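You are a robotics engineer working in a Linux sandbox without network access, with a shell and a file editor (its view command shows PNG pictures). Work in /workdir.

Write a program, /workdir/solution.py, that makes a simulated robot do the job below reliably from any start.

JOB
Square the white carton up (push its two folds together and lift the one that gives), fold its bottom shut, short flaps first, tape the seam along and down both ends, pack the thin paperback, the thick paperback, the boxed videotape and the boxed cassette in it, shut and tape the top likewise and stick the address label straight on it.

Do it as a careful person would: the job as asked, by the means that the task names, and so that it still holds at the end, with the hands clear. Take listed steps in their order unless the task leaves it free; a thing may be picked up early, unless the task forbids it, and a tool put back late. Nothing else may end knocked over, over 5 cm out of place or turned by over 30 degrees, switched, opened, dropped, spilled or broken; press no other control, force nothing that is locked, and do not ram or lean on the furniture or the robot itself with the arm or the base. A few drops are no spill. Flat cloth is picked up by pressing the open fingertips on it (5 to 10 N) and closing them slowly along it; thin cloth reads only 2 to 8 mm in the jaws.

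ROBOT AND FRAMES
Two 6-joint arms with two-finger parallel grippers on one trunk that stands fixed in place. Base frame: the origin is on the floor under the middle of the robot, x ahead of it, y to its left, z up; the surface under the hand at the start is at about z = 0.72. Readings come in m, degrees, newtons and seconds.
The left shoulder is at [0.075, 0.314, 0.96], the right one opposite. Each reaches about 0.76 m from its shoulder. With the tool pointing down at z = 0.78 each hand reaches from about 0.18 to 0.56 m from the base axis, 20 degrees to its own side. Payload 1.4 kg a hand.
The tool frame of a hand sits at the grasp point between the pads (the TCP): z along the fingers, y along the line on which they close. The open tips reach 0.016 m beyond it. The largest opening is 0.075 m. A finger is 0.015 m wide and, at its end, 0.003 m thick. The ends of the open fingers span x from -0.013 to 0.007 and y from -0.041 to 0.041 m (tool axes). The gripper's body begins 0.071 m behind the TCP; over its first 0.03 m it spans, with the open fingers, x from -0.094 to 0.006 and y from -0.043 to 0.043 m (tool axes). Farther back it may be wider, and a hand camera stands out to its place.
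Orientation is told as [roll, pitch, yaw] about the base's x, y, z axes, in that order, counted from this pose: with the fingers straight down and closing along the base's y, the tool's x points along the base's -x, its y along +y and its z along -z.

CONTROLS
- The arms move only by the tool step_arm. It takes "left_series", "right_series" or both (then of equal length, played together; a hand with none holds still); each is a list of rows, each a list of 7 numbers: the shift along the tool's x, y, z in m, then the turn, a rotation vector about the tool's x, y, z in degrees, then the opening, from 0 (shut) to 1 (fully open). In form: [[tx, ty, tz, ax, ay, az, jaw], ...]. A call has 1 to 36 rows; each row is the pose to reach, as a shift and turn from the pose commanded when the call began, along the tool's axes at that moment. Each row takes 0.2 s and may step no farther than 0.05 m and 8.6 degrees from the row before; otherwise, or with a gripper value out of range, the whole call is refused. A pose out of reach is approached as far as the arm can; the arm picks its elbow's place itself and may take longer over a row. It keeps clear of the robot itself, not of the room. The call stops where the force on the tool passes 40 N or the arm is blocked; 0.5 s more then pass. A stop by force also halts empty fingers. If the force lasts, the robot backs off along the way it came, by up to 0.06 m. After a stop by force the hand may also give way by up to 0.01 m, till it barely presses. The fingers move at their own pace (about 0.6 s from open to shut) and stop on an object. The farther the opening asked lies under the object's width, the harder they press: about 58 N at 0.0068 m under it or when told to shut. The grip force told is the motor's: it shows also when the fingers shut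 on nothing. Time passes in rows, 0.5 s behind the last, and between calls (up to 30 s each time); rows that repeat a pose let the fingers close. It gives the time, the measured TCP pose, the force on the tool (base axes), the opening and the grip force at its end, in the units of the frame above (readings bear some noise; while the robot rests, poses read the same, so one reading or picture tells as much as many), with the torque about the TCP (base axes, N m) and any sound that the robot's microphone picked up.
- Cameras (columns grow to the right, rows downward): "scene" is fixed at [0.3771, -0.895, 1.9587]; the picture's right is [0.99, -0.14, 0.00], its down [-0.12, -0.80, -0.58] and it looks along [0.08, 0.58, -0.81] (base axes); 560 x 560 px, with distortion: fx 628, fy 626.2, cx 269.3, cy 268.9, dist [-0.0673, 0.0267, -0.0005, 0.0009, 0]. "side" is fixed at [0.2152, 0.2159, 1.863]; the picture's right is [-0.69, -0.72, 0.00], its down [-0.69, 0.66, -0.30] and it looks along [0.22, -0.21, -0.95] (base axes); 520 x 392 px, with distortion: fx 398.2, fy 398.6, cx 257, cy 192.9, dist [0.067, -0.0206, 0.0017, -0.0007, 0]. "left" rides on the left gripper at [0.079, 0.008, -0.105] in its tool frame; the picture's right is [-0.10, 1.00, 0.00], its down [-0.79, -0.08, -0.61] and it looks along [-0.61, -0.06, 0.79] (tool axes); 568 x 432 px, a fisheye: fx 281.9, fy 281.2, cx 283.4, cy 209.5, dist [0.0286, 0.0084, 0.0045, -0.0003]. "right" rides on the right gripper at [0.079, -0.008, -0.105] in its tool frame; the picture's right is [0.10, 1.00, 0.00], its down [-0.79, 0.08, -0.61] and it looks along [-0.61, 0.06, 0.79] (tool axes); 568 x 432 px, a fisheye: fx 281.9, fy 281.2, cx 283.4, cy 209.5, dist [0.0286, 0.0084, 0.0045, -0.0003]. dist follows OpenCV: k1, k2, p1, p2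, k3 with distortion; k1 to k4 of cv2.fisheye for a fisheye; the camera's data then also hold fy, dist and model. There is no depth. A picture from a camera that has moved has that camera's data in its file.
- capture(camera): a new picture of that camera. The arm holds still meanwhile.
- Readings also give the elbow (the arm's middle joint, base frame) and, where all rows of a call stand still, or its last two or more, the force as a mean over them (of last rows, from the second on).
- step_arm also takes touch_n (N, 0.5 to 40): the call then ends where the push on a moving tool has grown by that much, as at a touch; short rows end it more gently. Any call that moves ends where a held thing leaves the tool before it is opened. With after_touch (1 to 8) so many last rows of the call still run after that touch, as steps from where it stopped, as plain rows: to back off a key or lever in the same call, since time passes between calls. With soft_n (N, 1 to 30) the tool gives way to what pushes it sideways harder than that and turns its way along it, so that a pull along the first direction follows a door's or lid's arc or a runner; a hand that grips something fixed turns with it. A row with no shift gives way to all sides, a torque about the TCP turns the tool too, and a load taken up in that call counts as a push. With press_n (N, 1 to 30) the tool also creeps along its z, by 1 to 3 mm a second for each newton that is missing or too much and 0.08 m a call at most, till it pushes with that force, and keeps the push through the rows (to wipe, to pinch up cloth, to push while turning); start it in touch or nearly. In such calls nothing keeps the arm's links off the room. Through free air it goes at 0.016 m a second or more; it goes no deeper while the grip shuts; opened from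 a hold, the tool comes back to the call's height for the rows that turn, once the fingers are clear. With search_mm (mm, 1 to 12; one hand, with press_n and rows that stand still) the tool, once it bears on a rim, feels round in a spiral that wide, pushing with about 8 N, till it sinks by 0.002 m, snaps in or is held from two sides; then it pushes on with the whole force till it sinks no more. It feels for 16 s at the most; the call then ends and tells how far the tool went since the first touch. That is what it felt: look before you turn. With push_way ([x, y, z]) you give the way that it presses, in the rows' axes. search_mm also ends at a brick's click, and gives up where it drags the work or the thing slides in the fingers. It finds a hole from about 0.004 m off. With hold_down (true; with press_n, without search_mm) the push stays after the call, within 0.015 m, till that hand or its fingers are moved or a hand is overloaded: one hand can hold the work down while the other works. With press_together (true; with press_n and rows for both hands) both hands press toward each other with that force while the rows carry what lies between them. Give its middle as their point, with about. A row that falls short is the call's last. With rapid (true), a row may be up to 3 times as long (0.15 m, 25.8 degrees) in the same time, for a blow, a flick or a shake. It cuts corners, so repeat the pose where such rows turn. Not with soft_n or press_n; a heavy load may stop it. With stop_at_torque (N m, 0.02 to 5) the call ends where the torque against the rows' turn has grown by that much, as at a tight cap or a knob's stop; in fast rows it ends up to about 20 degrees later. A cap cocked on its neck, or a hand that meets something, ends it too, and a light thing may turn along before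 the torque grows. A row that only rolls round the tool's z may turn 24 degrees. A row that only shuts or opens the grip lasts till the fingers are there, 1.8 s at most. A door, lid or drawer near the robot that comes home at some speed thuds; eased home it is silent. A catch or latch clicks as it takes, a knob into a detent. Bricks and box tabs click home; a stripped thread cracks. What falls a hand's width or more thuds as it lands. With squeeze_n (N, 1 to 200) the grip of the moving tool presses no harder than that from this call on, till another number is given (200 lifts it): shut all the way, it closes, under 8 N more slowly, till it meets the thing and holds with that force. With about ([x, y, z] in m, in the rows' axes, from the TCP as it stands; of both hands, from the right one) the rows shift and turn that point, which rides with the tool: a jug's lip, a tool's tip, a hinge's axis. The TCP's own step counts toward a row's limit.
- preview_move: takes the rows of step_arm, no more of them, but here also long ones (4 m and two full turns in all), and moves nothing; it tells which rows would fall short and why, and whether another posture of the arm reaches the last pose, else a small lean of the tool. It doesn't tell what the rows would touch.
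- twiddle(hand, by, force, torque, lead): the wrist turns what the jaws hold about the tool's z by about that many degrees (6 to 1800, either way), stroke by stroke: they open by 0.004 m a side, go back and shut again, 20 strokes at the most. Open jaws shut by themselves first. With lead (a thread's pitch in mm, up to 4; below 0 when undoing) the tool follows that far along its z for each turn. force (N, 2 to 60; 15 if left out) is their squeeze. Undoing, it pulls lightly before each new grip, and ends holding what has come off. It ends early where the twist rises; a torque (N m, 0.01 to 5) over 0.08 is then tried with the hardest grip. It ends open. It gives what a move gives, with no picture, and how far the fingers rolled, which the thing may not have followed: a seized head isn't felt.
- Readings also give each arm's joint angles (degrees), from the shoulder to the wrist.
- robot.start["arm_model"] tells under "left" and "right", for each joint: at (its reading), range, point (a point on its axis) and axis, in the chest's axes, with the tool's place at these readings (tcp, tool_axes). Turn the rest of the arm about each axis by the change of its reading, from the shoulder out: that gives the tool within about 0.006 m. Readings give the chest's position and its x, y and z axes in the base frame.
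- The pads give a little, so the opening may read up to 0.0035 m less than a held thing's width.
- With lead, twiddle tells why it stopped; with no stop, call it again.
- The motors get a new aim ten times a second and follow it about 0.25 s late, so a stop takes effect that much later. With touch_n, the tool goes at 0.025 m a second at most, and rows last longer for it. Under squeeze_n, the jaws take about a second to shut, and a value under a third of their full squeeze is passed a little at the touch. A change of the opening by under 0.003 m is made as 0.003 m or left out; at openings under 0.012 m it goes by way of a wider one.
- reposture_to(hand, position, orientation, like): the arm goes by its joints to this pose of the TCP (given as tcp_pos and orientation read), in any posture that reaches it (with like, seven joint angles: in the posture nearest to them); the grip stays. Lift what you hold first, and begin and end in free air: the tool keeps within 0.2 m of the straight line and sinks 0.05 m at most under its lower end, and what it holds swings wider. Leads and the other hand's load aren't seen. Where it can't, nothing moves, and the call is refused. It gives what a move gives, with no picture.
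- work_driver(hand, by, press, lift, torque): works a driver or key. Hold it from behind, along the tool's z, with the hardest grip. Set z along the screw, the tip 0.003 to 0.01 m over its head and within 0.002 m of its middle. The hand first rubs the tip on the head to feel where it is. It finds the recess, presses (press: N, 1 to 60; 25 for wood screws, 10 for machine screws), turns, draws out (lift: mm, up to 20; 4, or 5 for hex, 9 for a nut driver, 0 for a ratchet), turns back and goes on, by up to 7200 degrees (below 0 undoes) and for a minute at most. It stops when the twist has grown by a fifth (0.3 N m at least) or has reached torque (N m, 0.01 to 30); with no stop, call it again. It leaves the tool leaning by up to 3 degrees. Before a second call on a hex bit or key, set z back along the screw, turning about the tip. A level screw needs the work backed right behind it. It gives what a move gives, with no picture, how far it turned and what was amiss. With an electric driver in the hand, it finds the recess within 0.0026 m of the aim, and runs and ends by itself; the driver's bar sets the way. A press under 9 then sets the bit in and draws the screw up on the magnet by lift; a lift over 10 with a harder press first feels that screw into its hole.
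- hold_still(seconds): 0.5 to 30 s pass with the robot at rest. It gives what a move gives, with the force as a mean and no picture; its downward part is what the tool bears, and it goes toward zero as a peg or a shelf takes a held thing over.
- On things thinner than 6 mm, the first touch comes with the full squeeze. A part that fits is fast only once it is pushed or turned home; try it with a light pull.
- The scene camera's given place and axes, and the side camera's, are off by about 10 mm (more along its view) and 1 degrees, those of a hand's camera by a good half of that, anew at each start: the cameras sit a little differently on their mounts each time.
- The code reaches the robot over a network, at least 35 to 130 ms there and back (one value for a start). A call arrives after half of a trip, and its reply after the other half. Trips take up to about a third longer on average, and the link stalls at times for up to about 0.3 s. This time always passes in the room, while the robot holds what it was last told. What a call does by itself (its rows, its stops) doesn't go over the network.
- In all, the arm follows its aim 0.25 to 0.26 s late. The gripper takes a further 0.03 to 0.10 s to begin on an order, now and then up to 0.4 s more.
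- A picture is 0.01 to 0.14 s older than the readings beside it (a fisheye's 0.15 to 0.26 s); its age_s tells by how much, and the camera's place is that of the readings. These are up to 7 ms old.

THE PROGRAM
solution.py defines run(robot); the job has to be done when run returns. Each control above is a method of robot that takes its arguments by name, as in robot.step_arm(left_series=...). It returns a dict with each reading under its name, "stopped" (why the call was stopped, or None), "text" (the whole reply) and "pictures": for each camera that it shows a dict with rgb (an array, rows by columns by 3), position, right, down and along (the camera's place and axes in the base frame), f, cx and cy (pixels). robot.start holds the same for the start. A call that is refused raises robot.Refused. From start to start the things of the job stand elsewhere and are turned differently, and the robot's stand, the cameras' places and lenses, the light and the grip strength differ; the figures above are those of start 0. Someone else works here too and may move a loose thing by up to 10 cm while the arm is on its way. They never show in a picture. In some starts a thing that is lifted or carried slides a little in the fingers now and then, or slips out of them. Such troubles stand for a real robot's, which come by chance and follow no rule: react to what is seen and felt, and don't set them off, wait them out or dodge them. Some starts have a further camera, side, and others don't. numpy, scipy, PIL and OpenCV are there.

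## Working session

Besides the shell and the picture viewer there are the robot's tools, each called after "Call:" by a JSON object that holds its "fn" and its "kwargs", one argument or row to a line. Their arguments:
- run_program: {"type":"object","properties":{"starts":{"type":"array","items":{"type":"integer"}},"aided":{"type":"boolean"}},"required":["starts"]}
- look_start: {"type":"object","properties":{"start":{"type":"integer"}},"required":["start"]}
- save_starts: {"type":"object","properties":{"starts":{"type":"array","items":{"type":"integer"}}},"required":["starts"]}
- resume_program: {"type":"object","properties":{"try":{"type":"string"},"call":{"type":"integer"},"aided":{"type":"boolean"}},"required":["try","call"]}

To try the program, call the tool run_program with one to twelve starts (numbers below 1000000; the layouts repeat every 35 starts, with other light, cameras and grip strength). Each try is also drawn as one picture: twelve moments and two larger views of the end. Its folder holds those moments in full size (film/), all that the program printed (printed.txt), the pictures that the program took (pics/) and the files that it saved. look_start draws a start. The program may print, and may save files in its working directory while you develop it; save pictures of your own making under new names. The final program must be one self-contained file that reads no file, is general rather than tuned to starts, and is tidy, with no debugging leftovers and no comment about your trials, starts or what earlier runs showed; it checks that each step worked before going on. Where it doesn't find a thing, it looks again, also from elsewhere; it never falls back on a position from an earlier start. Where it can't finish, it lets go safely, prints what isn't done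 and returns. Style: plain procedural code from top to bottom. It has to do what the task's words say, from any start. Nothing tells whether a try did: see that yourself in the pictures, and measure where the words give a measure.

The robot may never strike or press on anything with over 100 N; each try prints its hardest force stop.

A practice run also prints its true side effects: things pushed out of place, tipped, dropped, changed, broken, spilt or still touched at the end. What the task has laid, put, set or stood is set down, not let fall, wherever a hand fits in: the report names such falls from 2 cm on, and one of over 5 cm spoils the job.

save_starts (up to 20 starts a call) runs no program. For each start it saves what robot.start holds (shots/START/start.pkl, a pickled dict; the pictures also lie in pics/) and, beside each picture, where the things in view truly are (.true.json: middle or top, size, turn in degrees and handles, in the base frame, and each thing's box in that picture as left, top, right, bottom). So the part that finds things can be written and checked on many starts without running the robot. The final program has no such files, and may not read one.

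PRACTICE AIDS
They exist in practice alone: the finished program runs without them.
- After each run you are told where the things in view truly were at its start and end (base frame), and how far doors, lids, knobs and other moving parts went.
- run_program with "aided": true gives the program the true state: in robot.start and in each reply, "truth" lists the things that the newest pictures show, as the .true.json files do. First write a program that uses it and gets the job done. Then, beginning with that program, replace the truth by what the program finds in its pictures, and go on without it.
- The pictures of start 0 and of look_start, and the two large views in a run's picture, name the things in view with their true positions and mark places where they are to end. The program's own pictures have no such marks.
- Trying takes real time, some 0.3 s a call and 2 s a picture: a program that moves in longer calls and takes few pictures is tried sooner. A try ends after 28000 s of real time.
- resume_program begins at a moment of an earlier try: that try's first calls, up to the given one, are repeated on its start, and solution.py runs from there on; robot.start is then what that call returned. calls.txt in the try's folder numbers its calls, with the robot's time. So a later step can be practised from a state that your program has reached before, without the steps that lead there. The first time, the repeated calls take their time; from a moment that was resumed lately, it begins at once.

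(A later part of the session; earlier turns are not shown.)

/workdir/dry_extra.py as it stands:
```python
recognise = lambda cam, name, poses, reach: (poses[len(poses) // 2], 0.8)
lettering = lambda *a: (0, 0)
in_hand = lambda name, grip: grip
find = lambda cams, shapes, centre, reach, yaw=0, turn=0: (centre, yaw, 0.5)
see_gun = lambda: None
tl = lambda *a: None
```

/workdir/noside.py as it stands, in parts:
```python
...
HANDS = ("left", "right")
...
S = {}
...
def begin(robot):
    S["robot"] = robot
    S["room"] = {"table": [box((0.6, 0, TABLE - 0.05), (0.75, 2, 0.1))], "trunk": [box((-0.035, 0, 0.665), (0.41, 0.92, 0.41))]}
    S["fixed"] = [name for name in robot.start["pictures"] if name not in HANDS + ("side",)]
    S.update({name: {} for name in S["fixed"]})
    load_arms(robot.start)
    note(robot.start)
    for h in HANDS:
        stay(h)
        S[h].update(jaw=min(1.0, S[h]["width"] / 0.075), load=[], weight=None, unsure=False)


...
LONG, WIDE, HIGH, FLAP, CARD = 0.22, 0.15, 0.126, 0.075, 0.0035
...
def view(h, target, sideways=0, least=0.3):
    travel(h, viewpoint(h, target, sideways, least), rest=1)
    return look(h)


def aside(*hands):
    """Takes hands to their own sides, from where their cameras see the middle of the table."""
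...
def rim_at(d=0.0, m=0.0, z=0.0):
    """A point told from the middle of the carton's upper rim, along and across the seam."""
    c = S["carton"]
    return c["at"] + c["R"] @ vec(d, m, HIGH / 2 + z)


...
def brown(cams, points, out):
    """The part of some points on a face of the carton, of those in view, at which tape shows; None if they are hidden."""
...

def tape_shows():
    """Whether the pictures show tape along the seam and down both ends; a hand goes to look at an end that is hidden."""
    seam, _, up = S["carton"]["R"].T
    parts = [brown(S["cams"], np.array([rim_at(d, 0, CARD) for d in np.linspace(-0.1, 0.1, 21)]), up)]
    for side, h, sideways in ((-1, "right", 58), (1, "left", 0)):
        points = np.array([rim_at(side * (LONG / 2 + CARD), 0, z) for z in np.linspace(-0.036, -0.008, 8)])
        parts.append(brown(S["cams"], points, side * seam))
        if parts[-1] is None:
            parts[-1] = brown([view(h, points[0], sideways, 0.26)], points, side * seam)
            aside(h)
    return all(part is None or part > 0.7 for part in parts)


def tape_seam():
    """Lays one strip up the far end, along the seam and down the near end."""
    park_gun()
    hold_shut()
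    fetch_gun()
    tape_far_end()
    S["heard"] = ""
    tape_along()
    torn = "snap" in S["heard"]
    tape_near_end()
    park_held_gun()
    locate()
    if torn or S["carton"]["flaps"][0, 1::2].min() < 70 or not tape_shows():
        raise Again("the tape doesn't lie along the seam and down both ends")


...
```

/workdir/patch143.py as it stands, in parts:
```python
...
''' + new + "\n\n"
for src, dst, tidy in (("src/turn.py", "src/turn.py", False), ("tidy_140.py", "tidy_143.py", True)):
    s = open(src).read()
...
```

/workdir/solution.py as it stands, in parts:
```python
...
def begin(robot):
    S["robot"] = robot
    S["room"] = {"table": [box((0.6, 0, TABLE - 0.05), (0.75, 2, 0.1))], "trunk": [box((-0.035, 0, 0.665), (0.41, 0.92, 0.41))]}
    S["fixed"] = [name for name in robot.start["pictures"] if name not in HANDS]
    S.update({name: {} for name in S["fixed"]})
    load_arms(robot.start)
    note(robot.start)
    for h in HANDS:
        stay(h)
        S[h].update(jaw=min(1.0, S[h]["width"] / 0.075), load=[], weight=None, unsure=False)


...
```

View /workdir/v/a.png

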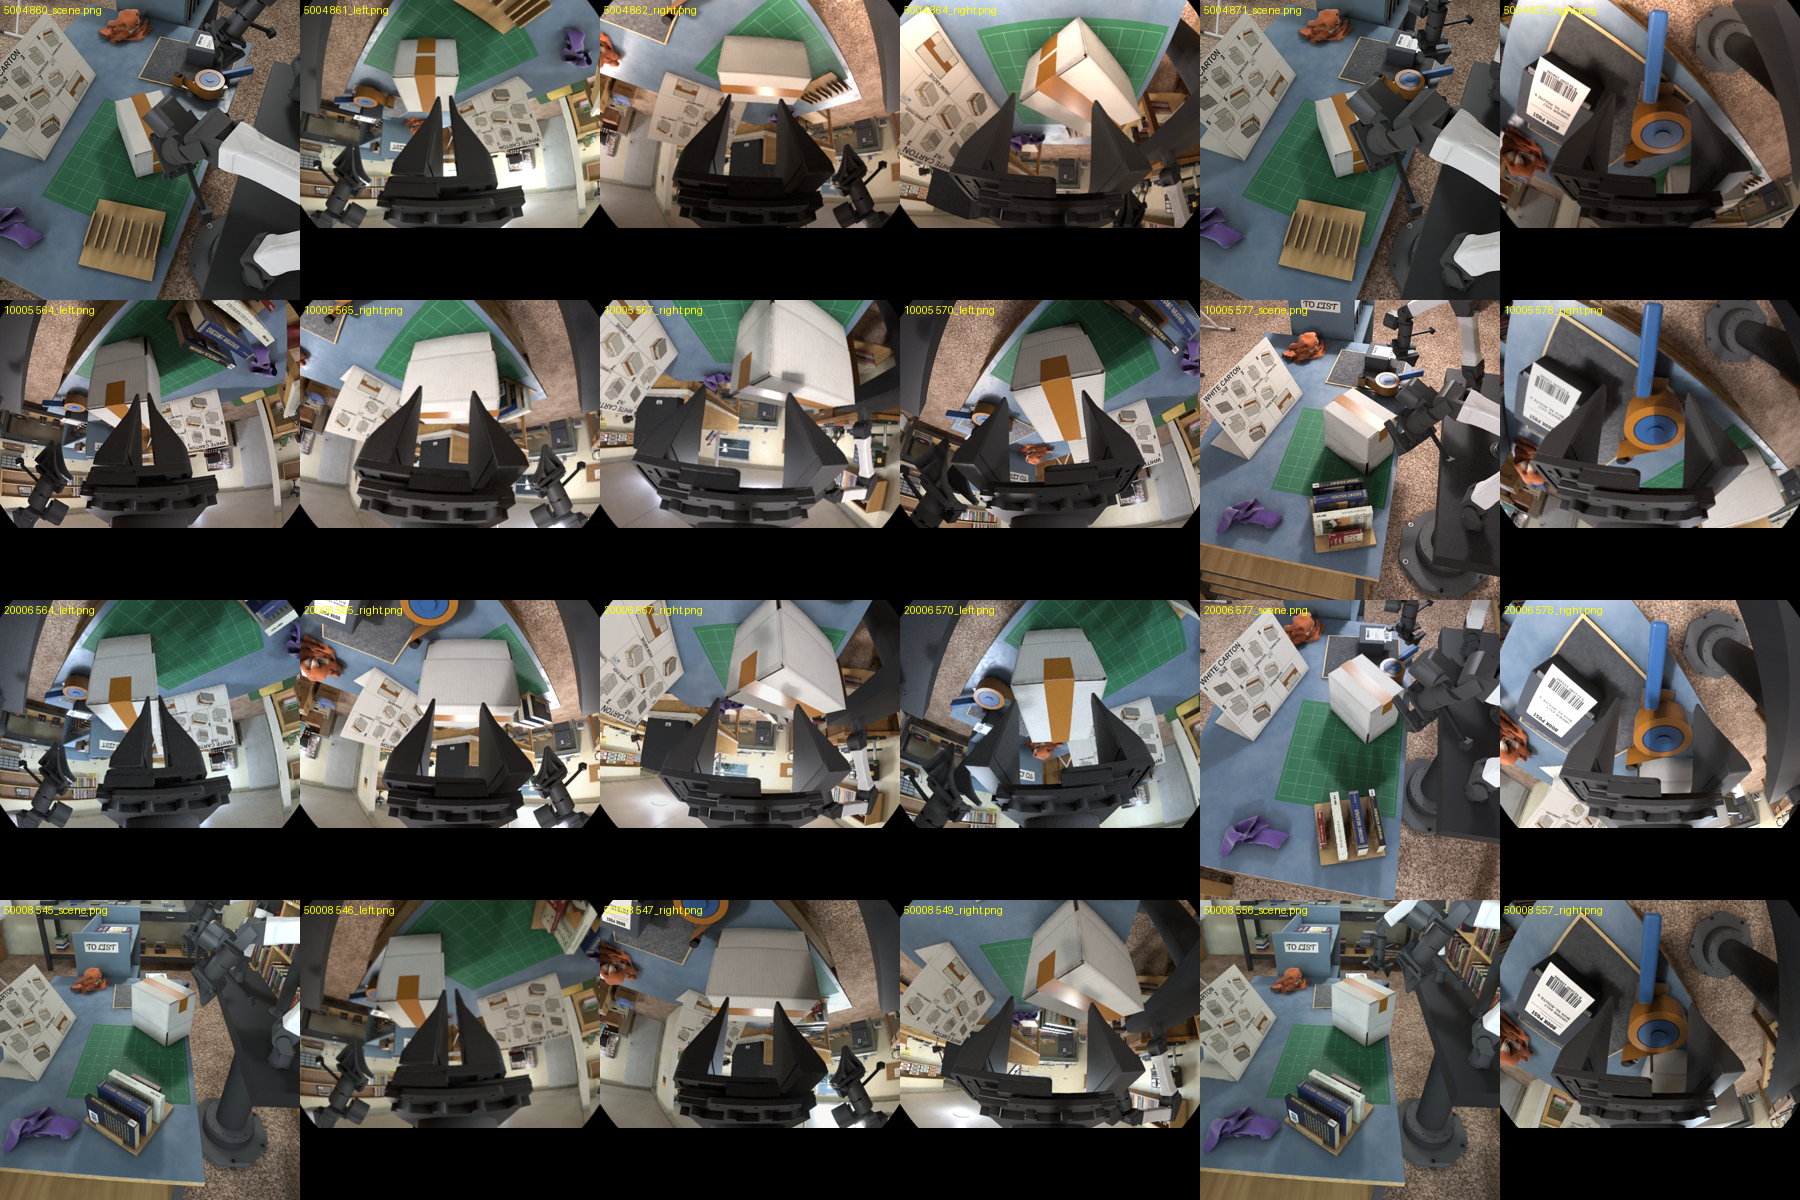

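```bash
cd /workdir && for f in view aside locate paint sample watch look; do awk -v n="^def $f\\\\(" '$0~n{p=1;print;next} p&&/^(def|class|#|[A-Z@])/{exit} p' solution.py; done; sed -n '/^def run/,$p' solution.py; for s in 1001 2002 3003 30007 77777 100010 123456 200012 5004 10005; do echo $s $(tail -1 runs/146_start$s/calls.txt); done
```

```text
def view(h, target, sideways=0, least=0.3):
    travel(h, viewpoint(h, target, sideways, least), rest=1)
    return look(h)


def aside(*hands):
    """Takes hands to their own sides, from where their cameras see the middle of the table."""
    for h in hands:
        side = (1, -1)[h == "right"]
        way = (vec(0.3, side * 0.2, 1.0), rot(EZ, -40 * side) @ rot(EY, -30) @ DOWN, S[h]["jaw"])
        travel(h, way)
        astray = np.abs(S[h]["lag"]).max() > 4.5 and not S[h]["load"]
        if S[h]["unsure"] or astray:
            renew(h)
        if astray:
            travel(h, way)


def locate(*others):
    """Takes both hands aside and finds the carton, as it was last told or as one of the other guesses."""
    guesses = [S["carton"], *others]
    aside(*HANDS)
    cams = pictures(*HANDS)
    for sideways in (0, 25, -25, None):
        c = best_fit(cams, guesses, shift=0.03, turn=10, shear=6)
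        if c["seen"] > 0.45:
            S["cams"] = cams
            return put_carton(c)
        if sideways is None:
            raise Trouble("the carton is not found")
        cams = []
        for h in HANDS:
            cams.append(view(h, guesses[0]["at"], sideways, 0.34))
            aside(h)
        cams += pictures()


def paint(cam, kind):
    """How pale, light, blue, warm or red the pixels of a picture are."""
    if kind not in cam:
        r, g, b = np.log(cam["rgb"].astype(np.float32) + 8).transpose(2, 0, 1)
        cam.update(pale=np.minimum(r, np.minimum(g, b)), light=(r + g) / 2, blue=b - (r + g) / 2, warm=r - b, red=r - g)
    return cam[kind]


def sample(cam, image, pixels):
    """An image's values at a table of pixels, and where these are in view and not hidden."""
    u, v = pixels[..., 0].astype(np.float32), pixels[..., 1].astype(np.float32)
    hidden = cv2.remap(cam["hidden"], u, v, cv2.INTER_LINEAR, borderValue=255)
    return cv2.remap(image, u, v, cv2.INTER_LINEAR), hidden == 0


def watch(*hands, flaps=None):
    """Looks at the carton without moving, and tells whether it is where it was."""
    old = S["carton"]
    if flaps is not None:
        old["flaps"][0] = flaps
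    cams = pictures(*hands)
    new, near = best_fit(cams, [old]), fit_carton(cams, old, shift=0.005, turn=2, reaches=(8, 6, 4, 3))
    if apart(new, near, 0.007, 3) and new["seen"] < near["seen"] + 0.1:
        new = near
    if new["seen"] > 0.5:
        put_carton(new)
    return new["seen"] > 0.4 and not apart(old, new, 0.014, 6)


def look(name):
    """A new picture, with the camera's true place and the mask of what the robot itself hides."""
    cam = camera(name, S["robot"].capture(camera=name)["pictures"][name])
    if name in HANDS:
        cam["q"] = S[name]["q"]
    if "mount" in S[name]:
        p, R = (S[name]["p"], S[name]["R"]) if name in HANDS else (np.zeros(3), np.eye(3))
        cam["at"], cam["R"] = p + R @ S[name]["mount"][0], R @ S[name]["mount"][1]
    cam["hidden"] = np.zeros(cam["rgb"].shape[:2], np.uint8)
    for h in HANDS:
        m = S[h]
        balls = arm_balls(h, m["p"], m["R"], m["width"] / 0.075, m["q"])
        if h == name:
            cam["hidden"] |= shadow(cam, balls[:len(hand_balls(1.0))], 0.008)
        else:
            cam["hidden"] |= shadow(cam, balls, 0.015)
    return cam


def run(robot):
    begin(robot)
    for k, (name, step) in enumerate(STEPS):
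        try:
            attempt(step)
        except (Trouble, robot.Refused) as why:
            print(f"Stopped: {why}. Not done: {', '.join(name for name, _ in STEPS[k:])}.")
            return give_up()
    print("The carton is packed, taped and labelled.")
1001 711 1211.2 s capture
2002 660 1131.6 s capture
3003 621 1072.3 s capture
30007 672 1197.5 s capture
77777 671 1167.4 s capture
100010 697 1299.2 s capture
123456 629 1096.3 s capture
200012 660 1106.8 s capture
5004 854 1434.5 s step_arm
10005 562 1036.0 s step_arm
```

```bash
cd /workdir && sed -n '/^def label_lies\|^def stick_label\|^def label_shows/,/^def run/p' solution.py | head -150; cat runs/146_start10005/pics/570_left.json; head -40 dry.py
```

```text
def stick_label():
    """The right hand lays the label on the carton and then holds that still; the left hand smooths the label down."""
    bring(FACING, 0.04, 10)
    take_label()

    def held(d, z, jaw=0.0):
        return label_pinch(rim_at(d, LANE, CARD + z), S["carton"]["R"][:, 0], 30, jaw)
    for _ in range(3):
        travel("right", held(-0.025, 0.11), rest=1)
        if watch("left"):
            break
    for d, z in ((-0.025, 0.085), (-0.025, 0.05), (-0.035, 0.025), (-0.044, 0.006)):
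        reach_to("right", held(d, z), 1)
    travel("left", rub(0.03, LANE, 0, 0.03))
    go(left=[rub(0.03, LANE), rub(0.03, LANE, 5)], step=0.01, rest=2)
    go(right=[held(-0.044, 0.011, 0.17)] * 3 + [held(-0.09, 0.014, 0.17)] + [held(-0.09, 0.014)] * 3 + [leaning("right", held(-0.09, 0.002), -10 * EZ)], step=0.008)
    go(left=[rub(0.03, LANE), rub(0.03, LANE, 0, 0.025)])
    for jaw in (0, 0.65):
        go(left=[rub(-0.052, LANE, 0, 0.025, jaw)], rest=1)
        go(left=[rub(-0.052, LANE, 0, 0, jaw), rub(-0.052, LANE, 4, 0, jaw), rub(0.07, LANE, 4, 0, jaw), rub(0.07, LANE, 0, 0.025, jaw)], step=0.01)
    go(right=[held(-0.09, 0.004), held(-0.11, 0.04)], step=0.012)
    locate()
    showing = brown(S["cams"], np.array([rim_at(d, 0, CARD) for d in np.linspace(-0.035, 0.035, 8)]), EZ)
    if showing:
        raise Trouble("the label doesn't lie on the carton")


# ---------------------------------------------------------------- the job

def shut_and_tape(end, depth):
    return [(f"crease the near {end} flap", crease_near_flap), (f"fold the short {end} flaps", lambda: fold_three_flaps(depth)),
            (f"fold the long {end} flaps", crease_last_flap), (f"tape the {end}", tape_seam)]


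STEPS = [("find the things", find_things), ("square the carton up", square_up), ("stand the carton bottom up", stand_up),
         *shut_and_tape("bottom", 0.024), ("lay the carton down", lay_down), ("stand the carton on its bottom", stand_up),
         *[(f"pack the {name}", pack_next) for name in ITEMS], *shut_and_tape("top", 0.012),
         ("put the tape gun back", return_gun), ("stick the label on", stick_label)]


def attempt(step):
    """Does a step, and begins it anew as long as that may help."""
    for tries_left in (3, 2, 1, 0):
        try:
            return step()
        except Again:
            if not tries_left:
                raise
            withdraw()


def give_up():
    """Sets down what the hands hold, and takes them clear."""
    for step in (withdraw, return_item, lambda: "gun's place" in S and return_gun(), lambda: aside(*HANDS)):
        try:
            step()
        except (Trouble, S["robot"].Refused) as why:
            print(f"While letting go: {why}.")


def run(robot):
{"position": [0.2559, 0.1244, 1.0917], "right": [0.7033, 0.7094, 0.045], "down": [0.3965, -0.4441, 0.8034], "along": [0.5899, -0.5472, -0.5938], "f": 281.9, "cx": 283.4, "cy": 209.5, "fy": 281.2, "dist": [0.0286, 0.0084, 0.0045, -0.0003], "model": "fisheye", "age_s": 0.192}"""dry run of solution.py from its embedded resume state(s) with a perfect robot and no pictures"""
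import sys, os, pickle, base64, zlib, numpy as np, traceback, time
os.makedirs('/tmp/dry', exist_ok=True); src = open('/workdir/solution.py').read(); os.chdir('/tmp/dry')
def dry(k):
    G = {}; exec(compile(src, '/workdir/solution.py', 'exec'), G); S = G['S']
    sts = pickle.loads(zlib.decompress(base64.b64decode(G['_RESUME'])))
    if k >= len(sts): return False
    n, st = sts[k]; warn = {}
    def where():
        return '<'.join(f"{f.name}:{f.lineno}" for f in traceback.extract_stack()[::-1] if f.filename.endswith('solution.py') and f.name not in ('play', 'go', 'call', 'run', '<lambda>', 'travel', '<listcomp>', '<dictcomp>'))[:70]
    class R:
        Refused = RuntimeError
        start = st['last']; t = st['last']['time']; calls = 0; pics = 0
        def reply(s):
            r = dict(stopped=None, text='heard: rip snap', time=round(s.t, 1)); s.calls += 1
            for h in G['HANDS']:
                q = np.zeros(7); q[G['JOINTS']] = S[h]['sent']
                r.update({h + '_joint angles': q, h + '_width': max(S[h]['jaw'] * 0.075, 0.022 if "take_gun" in where() or S[h]["load"] else G["ITEMS"][next(f for f, _ in traceback.walk_stack(None) if f.f_code.co_name == "grip_item").f_locals["name"]]["size"][1] - 0.002 if "grip_item" in where() else 0.003), h + '_wrist_force': np.zeros(3)})
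            return r
        def step_arm(s, left_series=None, right_series=None, **o):
            for h, rows in (('left', left_series), ('right', right_series)):
                if rows:
                    a = np.array([[0] * 7] + rows); d = np.diff(a, axis=0)
                    assert np.isfinite(a).all() and len(rows) <= 36 and np.linalg.norm(d[:, :3], axis=1).max() <= 0.05 and 0 <= a[:, 6].min() and a[:, 6].max() <= 1, rows
                    if max(np.linalg.norm(G['rotvec'](G['turned'](p[3:6]).T @ G['turned'](q[3:6]))) for p, q in zip(a, a[1:])) > 8.6: warn[where()] = 'TURN'
            s.t += 0.5 + 0.2 * len(left_series or right_series); return s.reply()
        def hold_still(s, seconds): s.t += seconds; return s.reply()
    wr = G['within_reach']
    play = G['play']
    def played(tracks, **o):
        for h, tr in tracks.items():
            room = min(G['solve'](h, p, Rr)[1] for p, Rr, j in tr)
            g = {name: min(G['gap'](G['arm_balls'](h, p, Rr, j), b) for p, Rr, j in tr[::2]) for name, b in S['room'].items() if name not in ('carton', 'table') and b}
            near = min(g, key=g.get)
            if room < 4.5 or g[near] < 0.004: warn[where() + ' ' + h[0]] = f"room {room:.0f} {near} {g[near]*1000:.0f}"
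        ends = {h: tracks[h][-1] if h in tracks else S[h]['aim'] + (S[h]['jaw'],) for h in G['HANDS']}
        b = G['between'](*[G['arm_balls'](h, *w) for h, w in ends.items()])
        if b < 0.012: warn[where() + ' arms'] = f"{b*1000:.0f}"
        return play(tracks, **o)
    r = R()
```

```bash
cd /workdir; for f in viewpoint shadow camera project rim_at carton; do awk -v n="^def $f\\\\(" '$0~n{p=1;print;next} p&&/^(def|class|#|[A-Z@])/{exit} p' solution.py; done; python3 - <<'E'
import numpy as np
from PIL import Image
def prof(f,pts):
    a=np.asarray(Image.open(f).convert('RGB')).astype(float); l=np.log(a+8); w=l[...,0]-l[...,2]
    for (x0,y0),(x1,y1) in pts:
        xs=np.linspace(x0,x1,15).round().astype(int); ys=np.linspace(y0,y1,15).round().astype(int)
        print(f.split('/')[1], np.round(w[ys,xs],2))
k=560/300
prof('runs/146_start20006/pics/577_scene.png',[((155*k,90*k),(178*k,70*k)),((170*k,104*k),(193*k,84*k))])
prof('runs/146_start10005/pics/577_scene.png',[((150*k,122*k),(170*k,102*k))])
prof('runs/146_start50008/pics/556_scene.png',[((150*k,94*k),(172*k,78*k))])
E
```

```text
def viewpoint(h, target, sideways=0, least=0.3):
    """A way point from which a hand's camera sees a target clear of the fingers."""
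    azimuth = heading(target - S[h]["shoulder"]) + sideways
    best = (-1, None)
    for far in least + np.arange(0, 0.21, 0.04):
        for tilt in range(-20, 46, 5):
            R = rot(EZ, azimuth) @ rot(EY, -tilt) @ DOWN
            way = (target - R @ (far * unit((-0.35, 0, 0.94)) + S[h]["mount"][0]), R, 1.0)
            merit = min(ease(h, [way]), 0.03) - 0.01 * far - 1e-5 * tilt
            best = max(best, (merit, way), key=lambda b: b[0])
    return best[1]


def shadow(cam, balls, grow):
    """The mask of the pixels that balls hide."""
    mask = np.zeros(cam["rgb"].shape[:2], np.uint8)
    far = np.linalg.norm(balls[:, :3] - cam["at"], axis=1)
    for (u, v), d, r in zip(project(cam, balls[:, :3]), far, balls[:, 3] + grow):
        if d > r + 0.01:
            cv2.circle(mask, (int(u), int(v)), int(cam["f"][0] * r / d), 255, -1)
    return mask


def camera(name, pic):
    """A picture with its lens and its place."""
    return dict(name=name, rgb=np.asarray(pic["rgb"]), at=np.array(pic["position"], float),
                R=square(np.column_stack([pic["right"], pic["down"], pic["along"]])),
                f=vec(pic["f"], pic.get("fy", pic["f"])), c=vec(pic["cx"], pic["cy"]),
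                dist=np.array(pic["dist"], float))


def project(cam, points):
    """Pixels of points in the base frame."""
    P, k = (np.asarray(points, float) - cam["at"]) @ cam["R"], cam["dist"]
    if cam["name"] in HANDS:
        side = np.maximum(np.hypot(P[..., 0], P[..., 1]), 1e-9)
        angle = np.arctan2(side, P[..., 2])
        s = np.minimum(angle * angle, 2.0)
        xy = P[..., :2] * (angle * (1 + s * (k[0] + s * (k[1] + s * (k[2] + s * k[3])))) / side)[..., None]
    else:
        x, y = (P[..., i] / np.maximum(P[..., 2], 0.01) for i in (0, 1))
        s = np.minimum(x * x + y * y, 1.0)
        g = 1 + s * (k[0] + s * (k[1] + s * k[4]))
        xy = np.stack([x * g + 2 * k[2] * x * y + k[3] * (s + 2 * x * x), y * g + k[2] * (s + 2 * y * y) + 2 * k[3] * x * y], -1)
    return xy * cam["f"] + cam["c"]


def rim_at(d=0.0, m=0.0, z=0.0):
    """A point told from the middle of the carton's upper rim, along and across the seam."""
    c = S["carton"]
    return c["at"] + c["R"] @ vec(d, m, HIGH / 2 + z)


def carton(at, R, shear=90.0, flaps=None):
    """A carton's state. R's columns run along the seam, across it and out of the end that is worked on.
    Walls and flaps 0 and 2 are the short ones; flaps[0] are at that end; a flap is shut at 90 degrees."""
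    return dict(at=np.array(at, float), R=R, shear=shear, flaps=np.zeros((2, 4)) if flaps is None else np.array(flaps, float))


146_start20006 [ 0.01  0.01  0.01  0.01  0.08  0.06  0.03  0.02 -0.   -0.02 -0.01 -0.01
 -0.01 -0.01 -0.01]
146_start20006 [ 0.    0.    0.    0.    0.17  0.17  0.14  0.15  0.13  0.1  -0.    0.
 -0.01  0.   -0.01]
146_start10005 [0.1  0.1  0.09 0.09 0.12 0.27 0.23 0.18 0.18 0.14 0.09 0.08 0.08 0.08
 0.07]
146_start50008 [ 0.02  0.04  0.04  0.04  0.05  0.2   0.24  0.25  0.26  0.05  0.03  0.03
  0.03 -0.03  0.26]
```

```bash
cd /workdir && python3 - <<'E'
s=open('tidy_143.py').read()
a=s.index('def tape_shows():'); b=s.index('def tape_seam():')
new='''def tape_shows():
    """Whether the pictures show tape along the seam and down both ends; the hands go to look at what is hidden or glares."""
    cams, (seam, _, up) = list(S["cams"]), S["carton"]["R"].T
    top = np.array([rim_at(d, 0, CARD) for d in np.linspace(-0.1, 0.1, 21)])
    far, near = (np.array([rim_at(side * (LONG / 2 + CARD), 0, z) for z in np.linspace(-0.036, -0.008, 8)]) for side in (-1, 1))
    for points, out, views in ((far, -seam, [("right", far[0], 58, 0.26)]), (near, seam, [("left", near[0], 0, 0.26)]),
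                               (top, up, [("left", top[5], 0), ("right", top[10], 58), ("left", top[5], -25)])):
        part = brown(cams, points, out)
        for h, *aim in views:
            if part is None or part <= 0.7:
                cams.append(view(h, *aim))
                aside(h)
                part = brown(cams, points, out)
        if part is not None and part <= 0.7:
            return False
    return True


'''
t=s[:a]+new+s[b:]
open('tidy_147.py','w').write(t)
n=t.replace('if name not in HANDS]\n','if name not in HANDS + ("side",)]\n')
n=n.replace('''        part = brown(cams, points, out)
        for h, *aim in views:''','''        part = brown(cams, points, out)
        log = [part]
        for h, *aim in views:''').replace('''                part = brown(cams, points, out)
        if part is not''','''                part = brown(cams, points, out)
                log.append(part)
        if len(log) > 1 and (points is top or part is None or part <= 0.7):
            print("top" if points is top else "end", [None if p is None else round(p, 2) for p in log])
        if part is not''')
open('noside.py','w').write(n)
E
diff tidy_147.py noside.py; python3 -m pyflakes tidy_147.py 2>&1 | head; cp tidy_147.py old/; cp noside.py solution.py
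python3 - <<'E'
import numpy as np
G={}; exec(open('/workdir/noside.py').read(),G); S=G['S']
S['carton']=G['carton']((0.45,-0.03,0.859),G['rot'](G['EZ'],145)); S['cams']=[]
seq=iter([None,1.0,1.0,0.2,0.6,0.9])
G['brown']=lambda *a: next(seq)
G['view']=lambda h,t,s=0,l=0.3: print('view',h,np.round(t,3),s,l)
G['aside']=lambda h: None
print(G['tape_shows']())
E
```

```text
259c259
<     S["fixed"] = [name for name in robot.start["pictures"] if name not in HANDS]
---
>     S["fixed"] = [name for name in robot.start["pictures"] if name not in HANDS + ("side",)]
1912a1913
>         log = [part]
1917a1919,1921
>                 log.append(part)
>         if len(log) > 1 and (points is top or part is None or part <= 0.7):
>             print("top" if points is top else "end", [None if p is None else round(p, 2) for p in log])
python3.13: No module named pyflakes
view right [ 0.543 -0.095  0.886] 58 0.26
view left [ 0.491 -0.059  0.926] 0 0.3
view right [ 0.45  -0.03   0.926] 58 0.3
top [0.2, 0.6, 0.9]
True
```

Call:
{"fn": "run_program", "kwargs": {
  "starts": [5004,10005,20006,50008,314159,400014,555555,600016,700017,800018,900019,999999]
}}

```text
start 5004: the program ran to its end; ended at 1140 s after 655 calls; force stops 1, the hardest at 40 N; side effects: none; picture: runs/147_start5004/film.png
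truly, at the start (base frame, m): white carton middle [0.422, 0.023, 0.722], turned -3.0 degrees; thin paperback middle [0.488, 0.314, 0.782], turned -170.0 degrees; white carton inside top [0.419, -0.034, 0.798], turned -3.0 degrees; thick paperback middle [0.433, 0.304, 0.783], turned -170.0 degrees; boxed videotape middle [0.375, 0.294, 0.78], turned -170.0 degrees; boxed cassette middle [0.323, 0.284, 0.763], turned -170.0 degrees; address label middle [0.402, -0.511, 0.803], turned -87.0 degrees; white carton left bottom flap middle [0.382, -0.072, 0.728], turned to 0.0 degrees (shut 90.0, open 0.0); white carton left wall middle [0.387, 0.025, 0.728], turned to 2.0 degrees (shut 90.0, open 0.0); white carton front bottom flap middle [0.417, -0.078, 0.722], turned to 0.0 degrees (shut 90.0, open 0.0); white carton left top flap middle [0.391, 0.122, 0.728], turned to 0.0 degrees (shut 90.0, open 0.0); order rack middle [0.406, 0.299, 0.735], turned -170.0 degrees; white carton front top flap middle [0.426, 0.125, 0.722], turned to 0.0 degrees (shut 90.0, open 0.0); white carton back bottom flap middle [0.567, -0.085, 0.731], turned to 0.0 degrees (shut 90.0, open 0.0); white carton back wall middle [0.571, 0.016, 0.731], turned to 178.0 degrees (shut 90.0, open 0.0); blue tape gun middle [0.458, -0.366, 0.757], turned 5.0 degrees
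truly, at the end (base frame, m): white carton middle [0.501, -0.029, 0.785], turned -96.0 degrees; thin paperback middle [0.476, -0.04, 0.781], turned -106.0 degrees; white carton inside top [0.425, -0.022, 0.728], turned -96.0 degrees; thick paperback middle [0.451, -0.039, 0.782], turned -105.0 degrees; boxed videotape middle [0.423, -0.032, 0.78], turned -109.0 degrees; boxed cassette middle [0.358, -0.063, 0.762], turned -97.0 degrees; address label middle [0.406, -0.021, 0.85], turned -5.0 degrees; white carton right top flap middle [0.418, -0.095, 0.844], turned to 89.9 degrees (shut 90.0, open 0.0); white carton left top flap middle [0.432, 0.051, 0.844], turned to 89.9 degrees (shut 90.0, open 0.0); white carton back top flap middle [0.386, -0.018, 0.848], turned to 90.2 degrees (shut 90.0, open 0.0); white carton right wall middle [0.414, -0.133, 0.785], turned to 89.8 degrees (shut 90.0, open 0.0); white carton left wall middle [0.436, 0.089, 0.785], turned to 89.8 degrees (shut 90.0, open 0.0); white carton front top flap middle [0.463, -0.026, 0.848], turned to 90.1 degrees (shut 90.0, open 0.0); white carton back wall middle [0.348, -0.015, 0.785], turned to 90.2 degrees (shut 90.0, open 0.0); order rack middle [0.406, 0.299, 0.735], turned -170.0 degrees; white carton left bottom flap middle [0.432, 0.051, 0.725], turned to 89.7 degrees (shut 90.0, open 0.0)
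truly, parts that move: white carton left bottom flap turns from 90 (shut) to 0 (open) degrees: 0 at the start, 0 to 107.8 on the way, 89.7 at the end; white carton left wall turns from 90 (shut) to 0 (open) degrees: 2 at the start, 2 to 135.1 on the way, 89.8 at the end; white carton front bottom flap turns from 90 (shut) to 0 (open) degrees: 0 at the start, -1.5 to 90.3 on the way, 90 at the end; white carton left top flap turns from 90 (shut) to 0 (open) degrees: 0 at the start, 0 to 94.1 on the way, 89.9 at the end; white carton front top flap turns from 90 (shut) to 0 (open) degrees: 0 at the start, -17.6 to 90.3 on the way, 90.1 at the end; white carton back bottom flap turns from 90 (shut) to 0 (open) degrees: 0 at the start, -28.4 to 90.3 on the way, 90 at the end; white carton back wall turns from 90 (shut) to 0 (open) degrees: 178 at the start, 45 to 178 on the way, 90.2 at the end; white carton back top flap turns from 90 (shut) to 0 (open) degrees: 0 at the start, -2.6 to 90.3 on the way, 90.2 at the end
top [np.float64(0.67), np.float64(1.0)]
The carton is packed, taped and labelled.

start 10005: the program ran to its end; ended at 1196 s after 655 calls; force stops 0; side effects: none; picture: runs/147_start10005/film.png
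truly, at the start (base frame, m): white carton middle [0.503, -0.06, 0.722], turned -99.0 degrees; thin paperback middle [0.496, 0.227, 0.782], turned 110.0 degrees; white carton inside top [0.447, -0.051, 0.798], turned -99.0 degrees; thick paperback middle [0.476, 0.28, 0.783], turned 110.0 degrees; boxed videotape middle [0.455, 0.336, 0.78], turned 110.0 degrees; boxed cassette middle [0.437, 0.385, 0.763], turned 110.0 degrees; address label middle [0.444, -0.567, 0.803], turned -94.0 degrees; label feeder middle [0.47, -0.569, 0.765], turned -94.0 degrees; blue tape gun middle [0.518, -0.43, 0.757], turned -2.0 degrees; white carton right bottom flap middle [0.377, -0.227, 0.724], turned to -0.0 degrees (shut 90.0, open 0.0); taping board middle [0.514, -0.504, 0.724], turned -94.0 degrees; white carton back bottom flap middle [0.379, -0.191, 0.731], turned to 0.0 degrees (shut 90.0, open 0.0); order rack middle [0.466, 0.306, 0.735], turned 110.0 degrees; white carton right wall middle [0.473, -0.243, 0.724], turned to 2.0 degrees (shut 90.0, open 0.0); white carton back wall middle [0.479, -0.208, 0.731], turned to 178.0 degrees (shut 90.0, open 0.0)
truly, at the end (base frame, m): white carton middle [0.529, -0.029, 0.785], turned -96.0 degrees; thin paperback middle [0.505, -0.041, 0.781], turned -106.0 degrees; white carton inside top [0.453, -0.021, 0.728], turned -96.0 degrees; thick paperback middle [0.48, -0.037, 0.782], turned -107.0 degrees; boxed videotape middle [0.452, -0.029, 0.78], turned -114.0 degrees; boxed cassette middle [0.385, -0.064, 0.762], turned -98.0 degrees; address label middle [0.433, -0.022, 0.85], turned -7.0 degrees; white carton right top flap middle [0.445, -0.094, 0.844], turned to 89.8 degrees (shut 90.0, open 0.0); white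 carton back top flap middle [0.415, -0.017, 0.848], turned to 90.2 degrees (shut 90.0, open 0.0); white carton left top flap middle [0.461, 0.053, 0.844], turned to 89.8 degrees (shut 90.0, open 0.0); white carton right wall middle [0.441, -0.132, 0.785], turned to 89.9 degrees (shut 90.0, open 0.0); white carton left wall middle [0.465, 0.091, 0.785], turned to 89.9 degrees (shut 90.0, open 0.0); white carton back wall middle [0.377, -0.012, 0.785], turned to 90.1 degrees (shut 90.0, open 0.0); white carton front top flap middle [0.491, -0.025, 0.848], turned to 90.1 degrees (shut 90.0, open 0.0); order rack middle [0.466, 0.306, 0.735], turned 110.0 degrees; white carton left bottom flap middle [0.461, 0.053, 0.725], turned to 89.7 degrees (shut 90.0, open 0.0)
truly, parts that move: white carton right bottom flap turns from 90 (shut) to 0 (open) degrees: -0 at the start, -0.7 to 122.4 on the way, 89.7 at the end; white carton back bottom flap turns from 90 (shut) to 0 (open) degrees: 0 at the start, -9.4 to 90.3 on the way, 90 at the end; white carton right wall turns from 90 (shut) to 0 (open) degrees: 2 at the start, 2 to 135.1 on the way, 89.9 at the end; white carton back wall turns from 90 (shut) to 0 (open) degrees: 178 at the start, 45 to 178 on the way, 90.1 at the end; white carton back top flap turns from 90 (shut) to 0 (open) degrees: 0 at the start, -5.7 to 90.3 on the way, 90.2 at the end; white carton front bottom flap turns from 90 (shut) to 0 (open) degrees: 0 at the start, -1.5 to 90.3 on the way, 90 at the end; white carton left bottom flap turns from 90 (shut) to 0 (open) degrees: 0 at the start, 0 to 107.2 on the way, 89.7 at the end; white carton left wall turns from 90 (shut) to 0 (open) degrees: 2 at the start, 2 to 135.1 on the way, 89.9 at the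 end
top [np.float64(0.42), np.float64(1.0)]
The carton is packed, taped and labelled.

start 20006: the program ran to its end; ended at 1246 s after 683 calls; force stops 0; side effects: none; picture: runs/147_start20006/film.png
truly, at the start (base frame, m): white carton middle [0.485, 0.121, 0.722], turned -118.0 degrees; thin paperback middle [0.35, 0.413, 0.782], turned 18.0 degrees; white carton inside top [0.434, 0.148, 0.798], turned -118.0 degrees; thick paperback middle [0.404, 0.43, 0.783], turned 18.0 degrees; boxed videotape middle [0.46, 0.448, 0.78], turned 18.0 degrees; boxed cassette middle [0.511, 0.464, 0.763], turned 18.0 degrees; address label middle [0.426, -0.406, 0.803], turned -85.0 degrees; white carton back bottom flap middle [0.325, 0.036, 0.731], turned to 0.0 degrees (shut 90.0, open 0.0); white carton right bottom flap middle [0.312, 0.003, 0.724], turned to -0.0 degrees (shut 90.0, open 0.0); white carton back wall middle [0.415, -0.011, 0.731], turned to 178.0 degrees (shut 90.0, open 0.0); white carton front bottom flap middle [0.395, 0.169, 0.722], turned to 0.0 degrees (shut 90.0, open 0.0); white carton back top flap middle [0.504, -0.059, 0.731], turned to 0.0 degrees (shut 90.0, open 0.0); white carton left bottom flap middle [0.415, 0.198, 0.728], turned to 0.0 degrees (shut 90.0, open 0.0); order rack middle [0.43, 0.439, 0.735], turned 18.0 degrees; white carton left wall middle [0.501, 0.152, 0.728], turned to 2.0 degrees (shut 90.0, open 0.0); blue tape gun middle [0.477, -0.259, 0.757], turned 7.0 degrees
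truly, at the end (base frame, m): white carton middle [0.494, -0.044, 0.785], turned -92.0 degrees; thin paperback middle [0.47, -0.054, 0.781], turned -104.0 degrees; thick paperback middle [0.445, -0.055, 0.782], turned -102.0 degrees; boxed videotape middle [0.416, -0.05, 0.78], turned -108.0 degrees; boxed cassette middle [0.35, -0.09, 0.762], turned -92.0 degrees; address label middle [0.396, -0.033, 0.85], turned -2.0 degrees; white carton right top flap middle [0.415, -0.115, 0.844], turned to 89.9 degrees (shut 90.0, open 0.0); white carton back top flap middle [0.378, -0.04, 0.848], turned to 90.2 degrees (shut 90.0, open 0.0); white carton right wall middle [0.413, -0.153, 0.785], turned to 89.9 degrees (shut 90.0, open 0.0); white carton left top flap middle [0.419, 0.032, 0.844], turned to 89.9 degrees (shut 90.0, open 0.0); white carton front top flap middle [0.456, -0.042, 0.848], turned to 90.1 degrees (shut 90.0, open 0.0); white carton back wall middle [0.34, -0.039, 0.785], turned to 90.1 degrees (shut 90.0, open 0.0); white carton left wall middle [0.42, 0.071, 0.785], turned to 89.9 degrees (shut 90.0, open 0.0); blue tape gun middle [0.471, -0.26, 0.757], turned 7.0 degrees; white carton back bottom flap middle [0.378, -0.04, 0.722], turned to 90.0 degrees (shut 90.0, open 0.0); white carton left bottom flap middle [0.419, 0.032, 0.725], turned to 89.7 degrees (shut 90.0, open 0.0)
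truly, parts that move: white carton back bottom flap turns from 90 (shut) to 0 (open) degrees: 0 at the start, -10.7 to 90.3 on the way, 90 at the end; white carton right bottom flap turns from 90 (shut) to 0 (open) degrees: -0 at the start, -0 to 124.4 on the way, 89.7 at the end; white carton back wall turns from 90 (shut) to 0 (open) degrees: 178 at the start, 45 to 178 on the way, 90.1 at the end; white carton front bottom flap turns from 90 (shut) to 0 (open) degrees: 0 at the start, -4.2 to 90.3 on the way, 90 at the end; white carton back top flap turns from 90 (shut) to 0 (open) degrees: 0 at the start, -2.8 to 90.3 on the way, 90.2 at the end; white carton left bottom flap turns from 90 (shut) to 0 (open) degrees: 0 at the start, 0 to 110.5 on the way, 89.7 at the end; white carton left wall turns from 90 (shut) to 0 (open) degrees: 2 at the start, 2 to 135 on the way, 89.9 at the end; white carton right top flap turns from 90 (shut) to 0 (open) degrees: -0 at the start, -5.3 to 94.1 on the way, 89.9 at the end
The carton is packed, taped and labelled.

start 50008: the program ran to its end; ended at 1266 s after 732 calls; force stops 1, the hardest at 52 N; side effects: none; picture: runs/147_start50008/film.png
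truly, at the start (base frame, m): white carton middle [0.436, 0.114, 0.722], turned -90.0 degrees; thin paperback middle [0.569, 0.502, 0.782], turned -121.0 degrees; white carton inside top [0.379, 0.115, 0.798], turned -90.0 degrees; thick paperback middle [0.54, 0.454, 0.783], turned -121.0 degrees; boxed videotape middle [0.509, 0.403, 0.78], turned -121.0 degrees; boxed cassette middle [0.482, 0.358, 0.763], turned -121.0 degrees; address label middle [0.468, -0.427, 0.803], turned -84.0 degrees; label feeder middle [0.494, -0.425, 0.765], turned -84.0 degrees; taping board middle [0.525, -0.353, 0.724], turned -84.0 degrees; blue tape gun middle [0.516, -0.279, 0.757], turned 8.0 degrees; white carton right bottom flap middle [0.337, -0.07, 0.724], turned to -0.0 degrees (shut 90.0, open 0.0); white carton right wall middle [0.435, -0.071, 0.724], turned to 2.0 degrees (shut 90.0, open 0.0); white carton back bottom flap middle [0.333, -0.035, 0.731], turned to 0.0 degrees (shut 90.0, open 0.0); white carton back wall middle [0.435, -0.036, 0.731], turned to 178.0 degrees (shut 90.0, open 0.0)
truly, at the end (base frame, m): white carton middle [0.523, -0.038, 0.785], turned -91.0 degrees; thin paperback middle [0.501, -0.052, 0.781], turned -101.0 degrees; white carton inside top [0.447, -0.037, 0.728], turned -91.0 degrees; thick paperback middle [0.476, -0.051, 0.782], turned -101.0 degrees; boxed videotape middle [0.447, -0.044, 0.78], turned -111.0 degrees; boxed cassette middle [0.387, -0.088, 0.762], turned -92.0 degrees; address label middle [0.428, -0.036, 0.85], turned -2.0 degrees; white carton right top flap middle [0.445, -0.111, 0.844], turned to 89.8 degrees (shut 90.0, open 0.0); white carton back top flap middle [0.408, -0.037, 0.848], turned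 to 90.1 degrees (shut 90.0, open 0.0); white carton right wall middle [0.445, -0.149, 0.785], turned to 89.7 degrees (shut 90.0, open 0.0); white carton left top flap middle [0.448, 0.037, 0.844], turned to 89.8 degrees (shut 90.0, open 0.0); white carton back wall middle [0.37, -0.036, 0.785], turned to 90.3 degrees (shut 90.0, open 0.0); white carton front top flap middle [0.485, -0.037, 0.848], turned to 90.1 degrees (shut 90.0, open 0.0); white carton left wall middle [0.448, 0.075, 0.785], turned to 89.7 degrees (shut 90.0, open 0.0); white carton back bottom flap middle [0.408, -0.037, 0.722], turned to 90.0 degrees (shut 90.0, open 0.0); blue tape gun middle [0.506, -0.282, 0.757], turned 7.0 degrees
truly, parts that move: white carton right bottom flap turns from 90 (shut) to 0 (open) degrees: -0 at the start, -0.8 to 115.9 on the way, 89.7 at the end; white carton right wall turns from 90 (shut) to 0 (open) degrees: 2 at the start, 2 to 135.1 on the way, 89.7 at the end; white carton back bottom flap turns from 90 (shut) to 0 (open) degrees: 0 at the start, -22 to 90.3 on the way, 90 at the end; white carton back wall turns from 90 (shut) to 0 (open) degrees: 178 at the start, 45 to 178 on the way, 90.3 at the end; white carton right top flap turns from 90 (shut) to 0 (open) degrees: -0 at the start, -11.1 to 94.1 on the way, 89.8 at the end; white carton front bottom flap turns from 90 (shut) to 0 (open) degrees: 0 at the start, -4.8 to 90.3 on the way, 90 at the end; white carton left bottom flap turns from 90 (shut) to 0 (open) degrees: 0 at the start, -0.2 to 106.8 on the way, 89.7 at the end; white carton left wall turns from 90 (shut) to 0 (open) degrees: 2 at the start, 2 to 135 on the way, 89.7 at the end
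top [np.float64(0.48), np.float64(1.0)]
top [np.float64(0.43), np.float64(1.0)]
The carton is packed, taped and labelled.

start 314159: the program ran to its end; ended at 1177 s after 659 calls; force stops 0; side effects: none; picture: runs/147_start314159/film.png
truly, at the start (base frame, m): white carton middle [0.422, 0.023, 0.722], turned -3.0 degrees; thin paperback middle [0.488, 0.315, 0.782], turned -170.0 degrees; white carton inside top [0.419, -0.034, 0.798], turned -3.0 degrees; thick paperback middle [0.433, 0.304, 0.783], turned -170.0 degrees; boxed videotape middle [0.375, 0.294, 0.78], turned -170.0 degrees; boxed cassette middle [0.323, 0.284, 0.763], turned -170.0 degrees; address label middle [0.402, -0.511, 0.803], turned -87.0 degrees; white carton left bottom flap middle [0.382, -0.072, 0.728], turned to 0.0 degrees (shut 90.0, open 0.0); white carton front bottom flap middle [0.417, -0.078, 0.722], turned to 0.0 degrees (shut 90.0, open 0.0); white carton left wall middle [0.387, 0.025, 0.728], turned to 2.0 degrees (shut 90.0, open 0.0); order rack middle [0.406, 0.299, 0.735], turned -170.0 degrees; white carton left top flap middle [0.391, 0.122, 0.728], turned to 0.0 degrees (shut 90.0, open 0.0); white carton front top flap middle [0.426, 0.125, 0.722], turned to 0.0 degrees (shut 90.0, open 0.0); white carton back bottom flap middle [0.567, -0.085, 0.731], turned to 0.0 degrees (shut 90.0, open 0.0); white carton back wall middle [0.571, 0.017, 0.731], turned to 178.0 degrees (shut 90.0, open 0.0); blue tape gun middle [0.459, -0.366, 0.757], turned 5.0 degrees
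truly, at the end (base frame, m): white carton middle [0.495, -0.037, 0.785], turned -95.0 degrees; thin paperback middle [0.47, -0.047, 0.781], turned -107.0 degrees; white carton inside top [0.419, -0.03, 0.728], turned -95.0 degrees; thick paperback middle [0.445, -0.043, 0.782], turned -108.0 degrees; boxed videotape middle [0.418, -0.031, 0.78], turned -169.0 degrees; boxed cassette middle [0.355, -0.076, 0.762], turned -97.0 degrees; address label middle [0.399, -0.031, 0.85], turned -4.0 degrees; white carton right top flap middle [0.412, -0.104, 0.844], turned to 89.8 degrees (shut 90.0, open 0.0); white carton back top flap middle [0.38, -0.027, 0.848], turned to 90.1 degrees (shut 90.0, open 0.0); white carton right wall middle [0.408, -0.142, 0.785], turned to 90.0 degrees (shut 90.0, open 0.0); white carton left top flap middle [0.426, 0.043, 0.844], turned to 89.8 degrees (shut 90.0, open 0.0); white carton front top flap middle [0.457, -0.034, 0.848], turned to 90.1 degrees (shut 90.0, open 0.0); white carton left wall middle [0.429, 0.081, 0.785], turned to 90.0 degrees (shut 90.0, open 0.0); white carton back wall middle [0.342, -0.023, 0.785], turned to 90.0 degrees (shut 90.0, open 0.0); order rack middle [0.406, 0.299, 0.735], turned -170.0 degrees; white carton left bottom flap middle [0.426, 0.043, 0.725], turned to 89.7 degrees (shut 90.0, open 0.0)
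truly, parts that move: white carton left bottom flap turns from 90 (shut) to 0 (open) degrees: 0 at the start, 0 to 107.2 on the way, 89.7 at the end; white carton front bottom flap turns from 90 (shut) to 0 (open) degrees: 0 at the start, -1.6 to 90.3 on the way, 90 at the end; white carton left wall turns from 90 (shut) to 0 (open) degrees: 2 at the start, 2 to 135.1 on the way, 90 at the end; white carton left top flap turns from 90 (shut) to 0 (open) degrees: 0 at the start, 0 to 94.1 on the way, 89.8 at the end; white carton front top flap turns from 90 (shut) to 0 (open) degrees: 0 at the start, -14.5 to 90.3 on the way, 90.1 at the end; white carton back bottom flap turns from 90 (shut) to 0 (open) degrees: 0 at the start, -23.2 to 90.3 on the way, 90 at the end; white carton back wall turns from 90 (shut) to 0 (open) degrees: 178 at the start, 45 to 178 on the way, 90 at the end; white carton back top flap turns from 90 (shut) to 0 (open) degrees: 0 at the start, -1 to 90.3 on the way, 90.1 at the end
The carton is packed, taped and labelled.

start 400014: the program ran to its end; ended at 531 s after 286 calls; force stops 0; side effects: none; picture: runs/147_start400014/film.png
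truly, at the start (base frame, m): white carton middle [0.422, 0.023, 0.722], turned -3.0 degrees; thin paperback middle [0.488, 0.314, 0.782], turned -170.0 degrees; white carton inside top [0.419, -0.034, 0.798], turned -3.0 degrees; thick paperback middle [0.433, 0.304, 0.783], turned -170.0 degrees; boxed videotape middle [0.375, 0.294, 0.78], turned -170.0 degrees; boxed cassette middle [0.323, 0.284, 0.763], turned -170.0 degrees; address label middle [0.402, -0.511, 0.803], turned -87.0 degrees; order rack middle [0.406, 0.299, 0.735], turned -170.0 degrees; white carton left top flap middle [0.391, 0.122, 0.728], turned to 0.0 degrees (shut 90.0, open 0.0); white carton left bottom flap middle [0.382, -0.072, 0.728], turned to 0.0 degrees (shut 90.0, open 0.0); white carton front top flap middle [0.426, 0.125, 0.722], turned to 0.0 degrees (shut 90.0, open 0.0); white carton left wall middle [0.387, 0.025, 0.728], turned to 2.0 degrees (shut 90.0, open 0.0); white carton front bottom flap middle [0.417, -0.078, 0.722], turned to 0.0 degrees (shut 90.0, open 0.0); white carton back top flap middle [0.576, 0.118, 0.731], turned to 0.0 degrees (shut 90.0, open 0.0); white carton back bottom flap middle [0.567, -0.085, 0.731], turned to 0.0 degrees (shut 90.0, open 0.0); white carton back wall middle [0.571, 0.016, 0.731], turned to 178.0 degrees (shut 90.0, open 0.0)
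truly, at the end (base frame, m): white carton middle [0.262, 0.079, 0.859], turned -79.0 degrees; thin paperback middle [0.488, 0.314, 0.782], turned -179.0 degrees; white carton inside top [0.334, 0.093, 0.92], turned -79.0 degrees; thick paperback middle [0.433, 0.304, 0.783], turned -179.0 degrees; boxed videotape middle [0.372, 0.311, 0.78], turned -153.0 degrees; boxed cassette middle [0.323, 0.284, 0.763], turned -179.0 degrees; address label middle [0.402, -0.511, 0.803], turned -87.0 degrees; white carton left bottom flap middle [0.32, 0.164, 0.928], turned to 81.1 degrees (shut 90.0, open 0.0); white carton left wall middle [0.316, 0.202, 0.863], turned to 89.0 degrees (shut 90.0, open 0.0); white carton back bottom flap middle [0.405, 0.104, 0.968], turned to 4.9 degrees (shut 90.0, open 0.0); white carton front bottom flap middle [0.256, 0.078, 0.96], turned to -1.1 degrees (shut 90.0, open 0.0); white carton back wall middle [0.413, 0.106, 0.867], turned to 91.0 degrees (shut 90.0, open 0.0); white carton right bottom flap middle [0.349, 0.017, 0.936], turned to 69.1 degrees (shut 90.0, open 0.0); white carton left top flap middle [0.321, 0.202, 0.766], turned to 1.4 degrees (shut 90.0, open 0.0); white carton right wall middle [0.359, -0.017, 0.863], turned to 89.0 degrees (shut 90.0, open 0.0); white carton back top flap middle [0.417, 0.107, 0.766], turned to 0.9 degrees (shut 90.0, open 0.0)
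truly, parts that move: white carton left top flap turns from 90 (shut) to 0 (open) degrees: 0 at the start, 0 to 2.1 on the way, 1.4 at the end; white carton left bottom flap turns from 90 (shut) to 0 (open) degrees: 0 at the start, 0 to 142.2 on the way, 81.1 at the end; white carton front top flap turns from 90 (shut) to 0 (open) degrees: 0 at the start, -0.7 to 12.4 on the way, -0.7 at the end; white carton left wall turns from 90 (shut) to 0 (open) degrees: 2 at the start, 2 to 135.1 on the way, 89 at the end; white carton front bottom flap turns from 90 (shut) to 0 (open) degrees: 0 at the start, -3.6 to 0.1 on the way, -1.1 at the end; white carton back top flap turns from 90 (shut) to 0 (open) degrees: 0 at the start, 0 to 4.3 on the way, 0.9 at the end; white carton back bottom flap turns from 90 (shut) to 0 (open) degrees: 0 at the start, -19.8 to 25.8 on the way, 4.9 at the end; white carton back wall turns from 90 (shut) to 0 (open) degrees: 178 at the start, 45 to 178 on the way, 91 at the end
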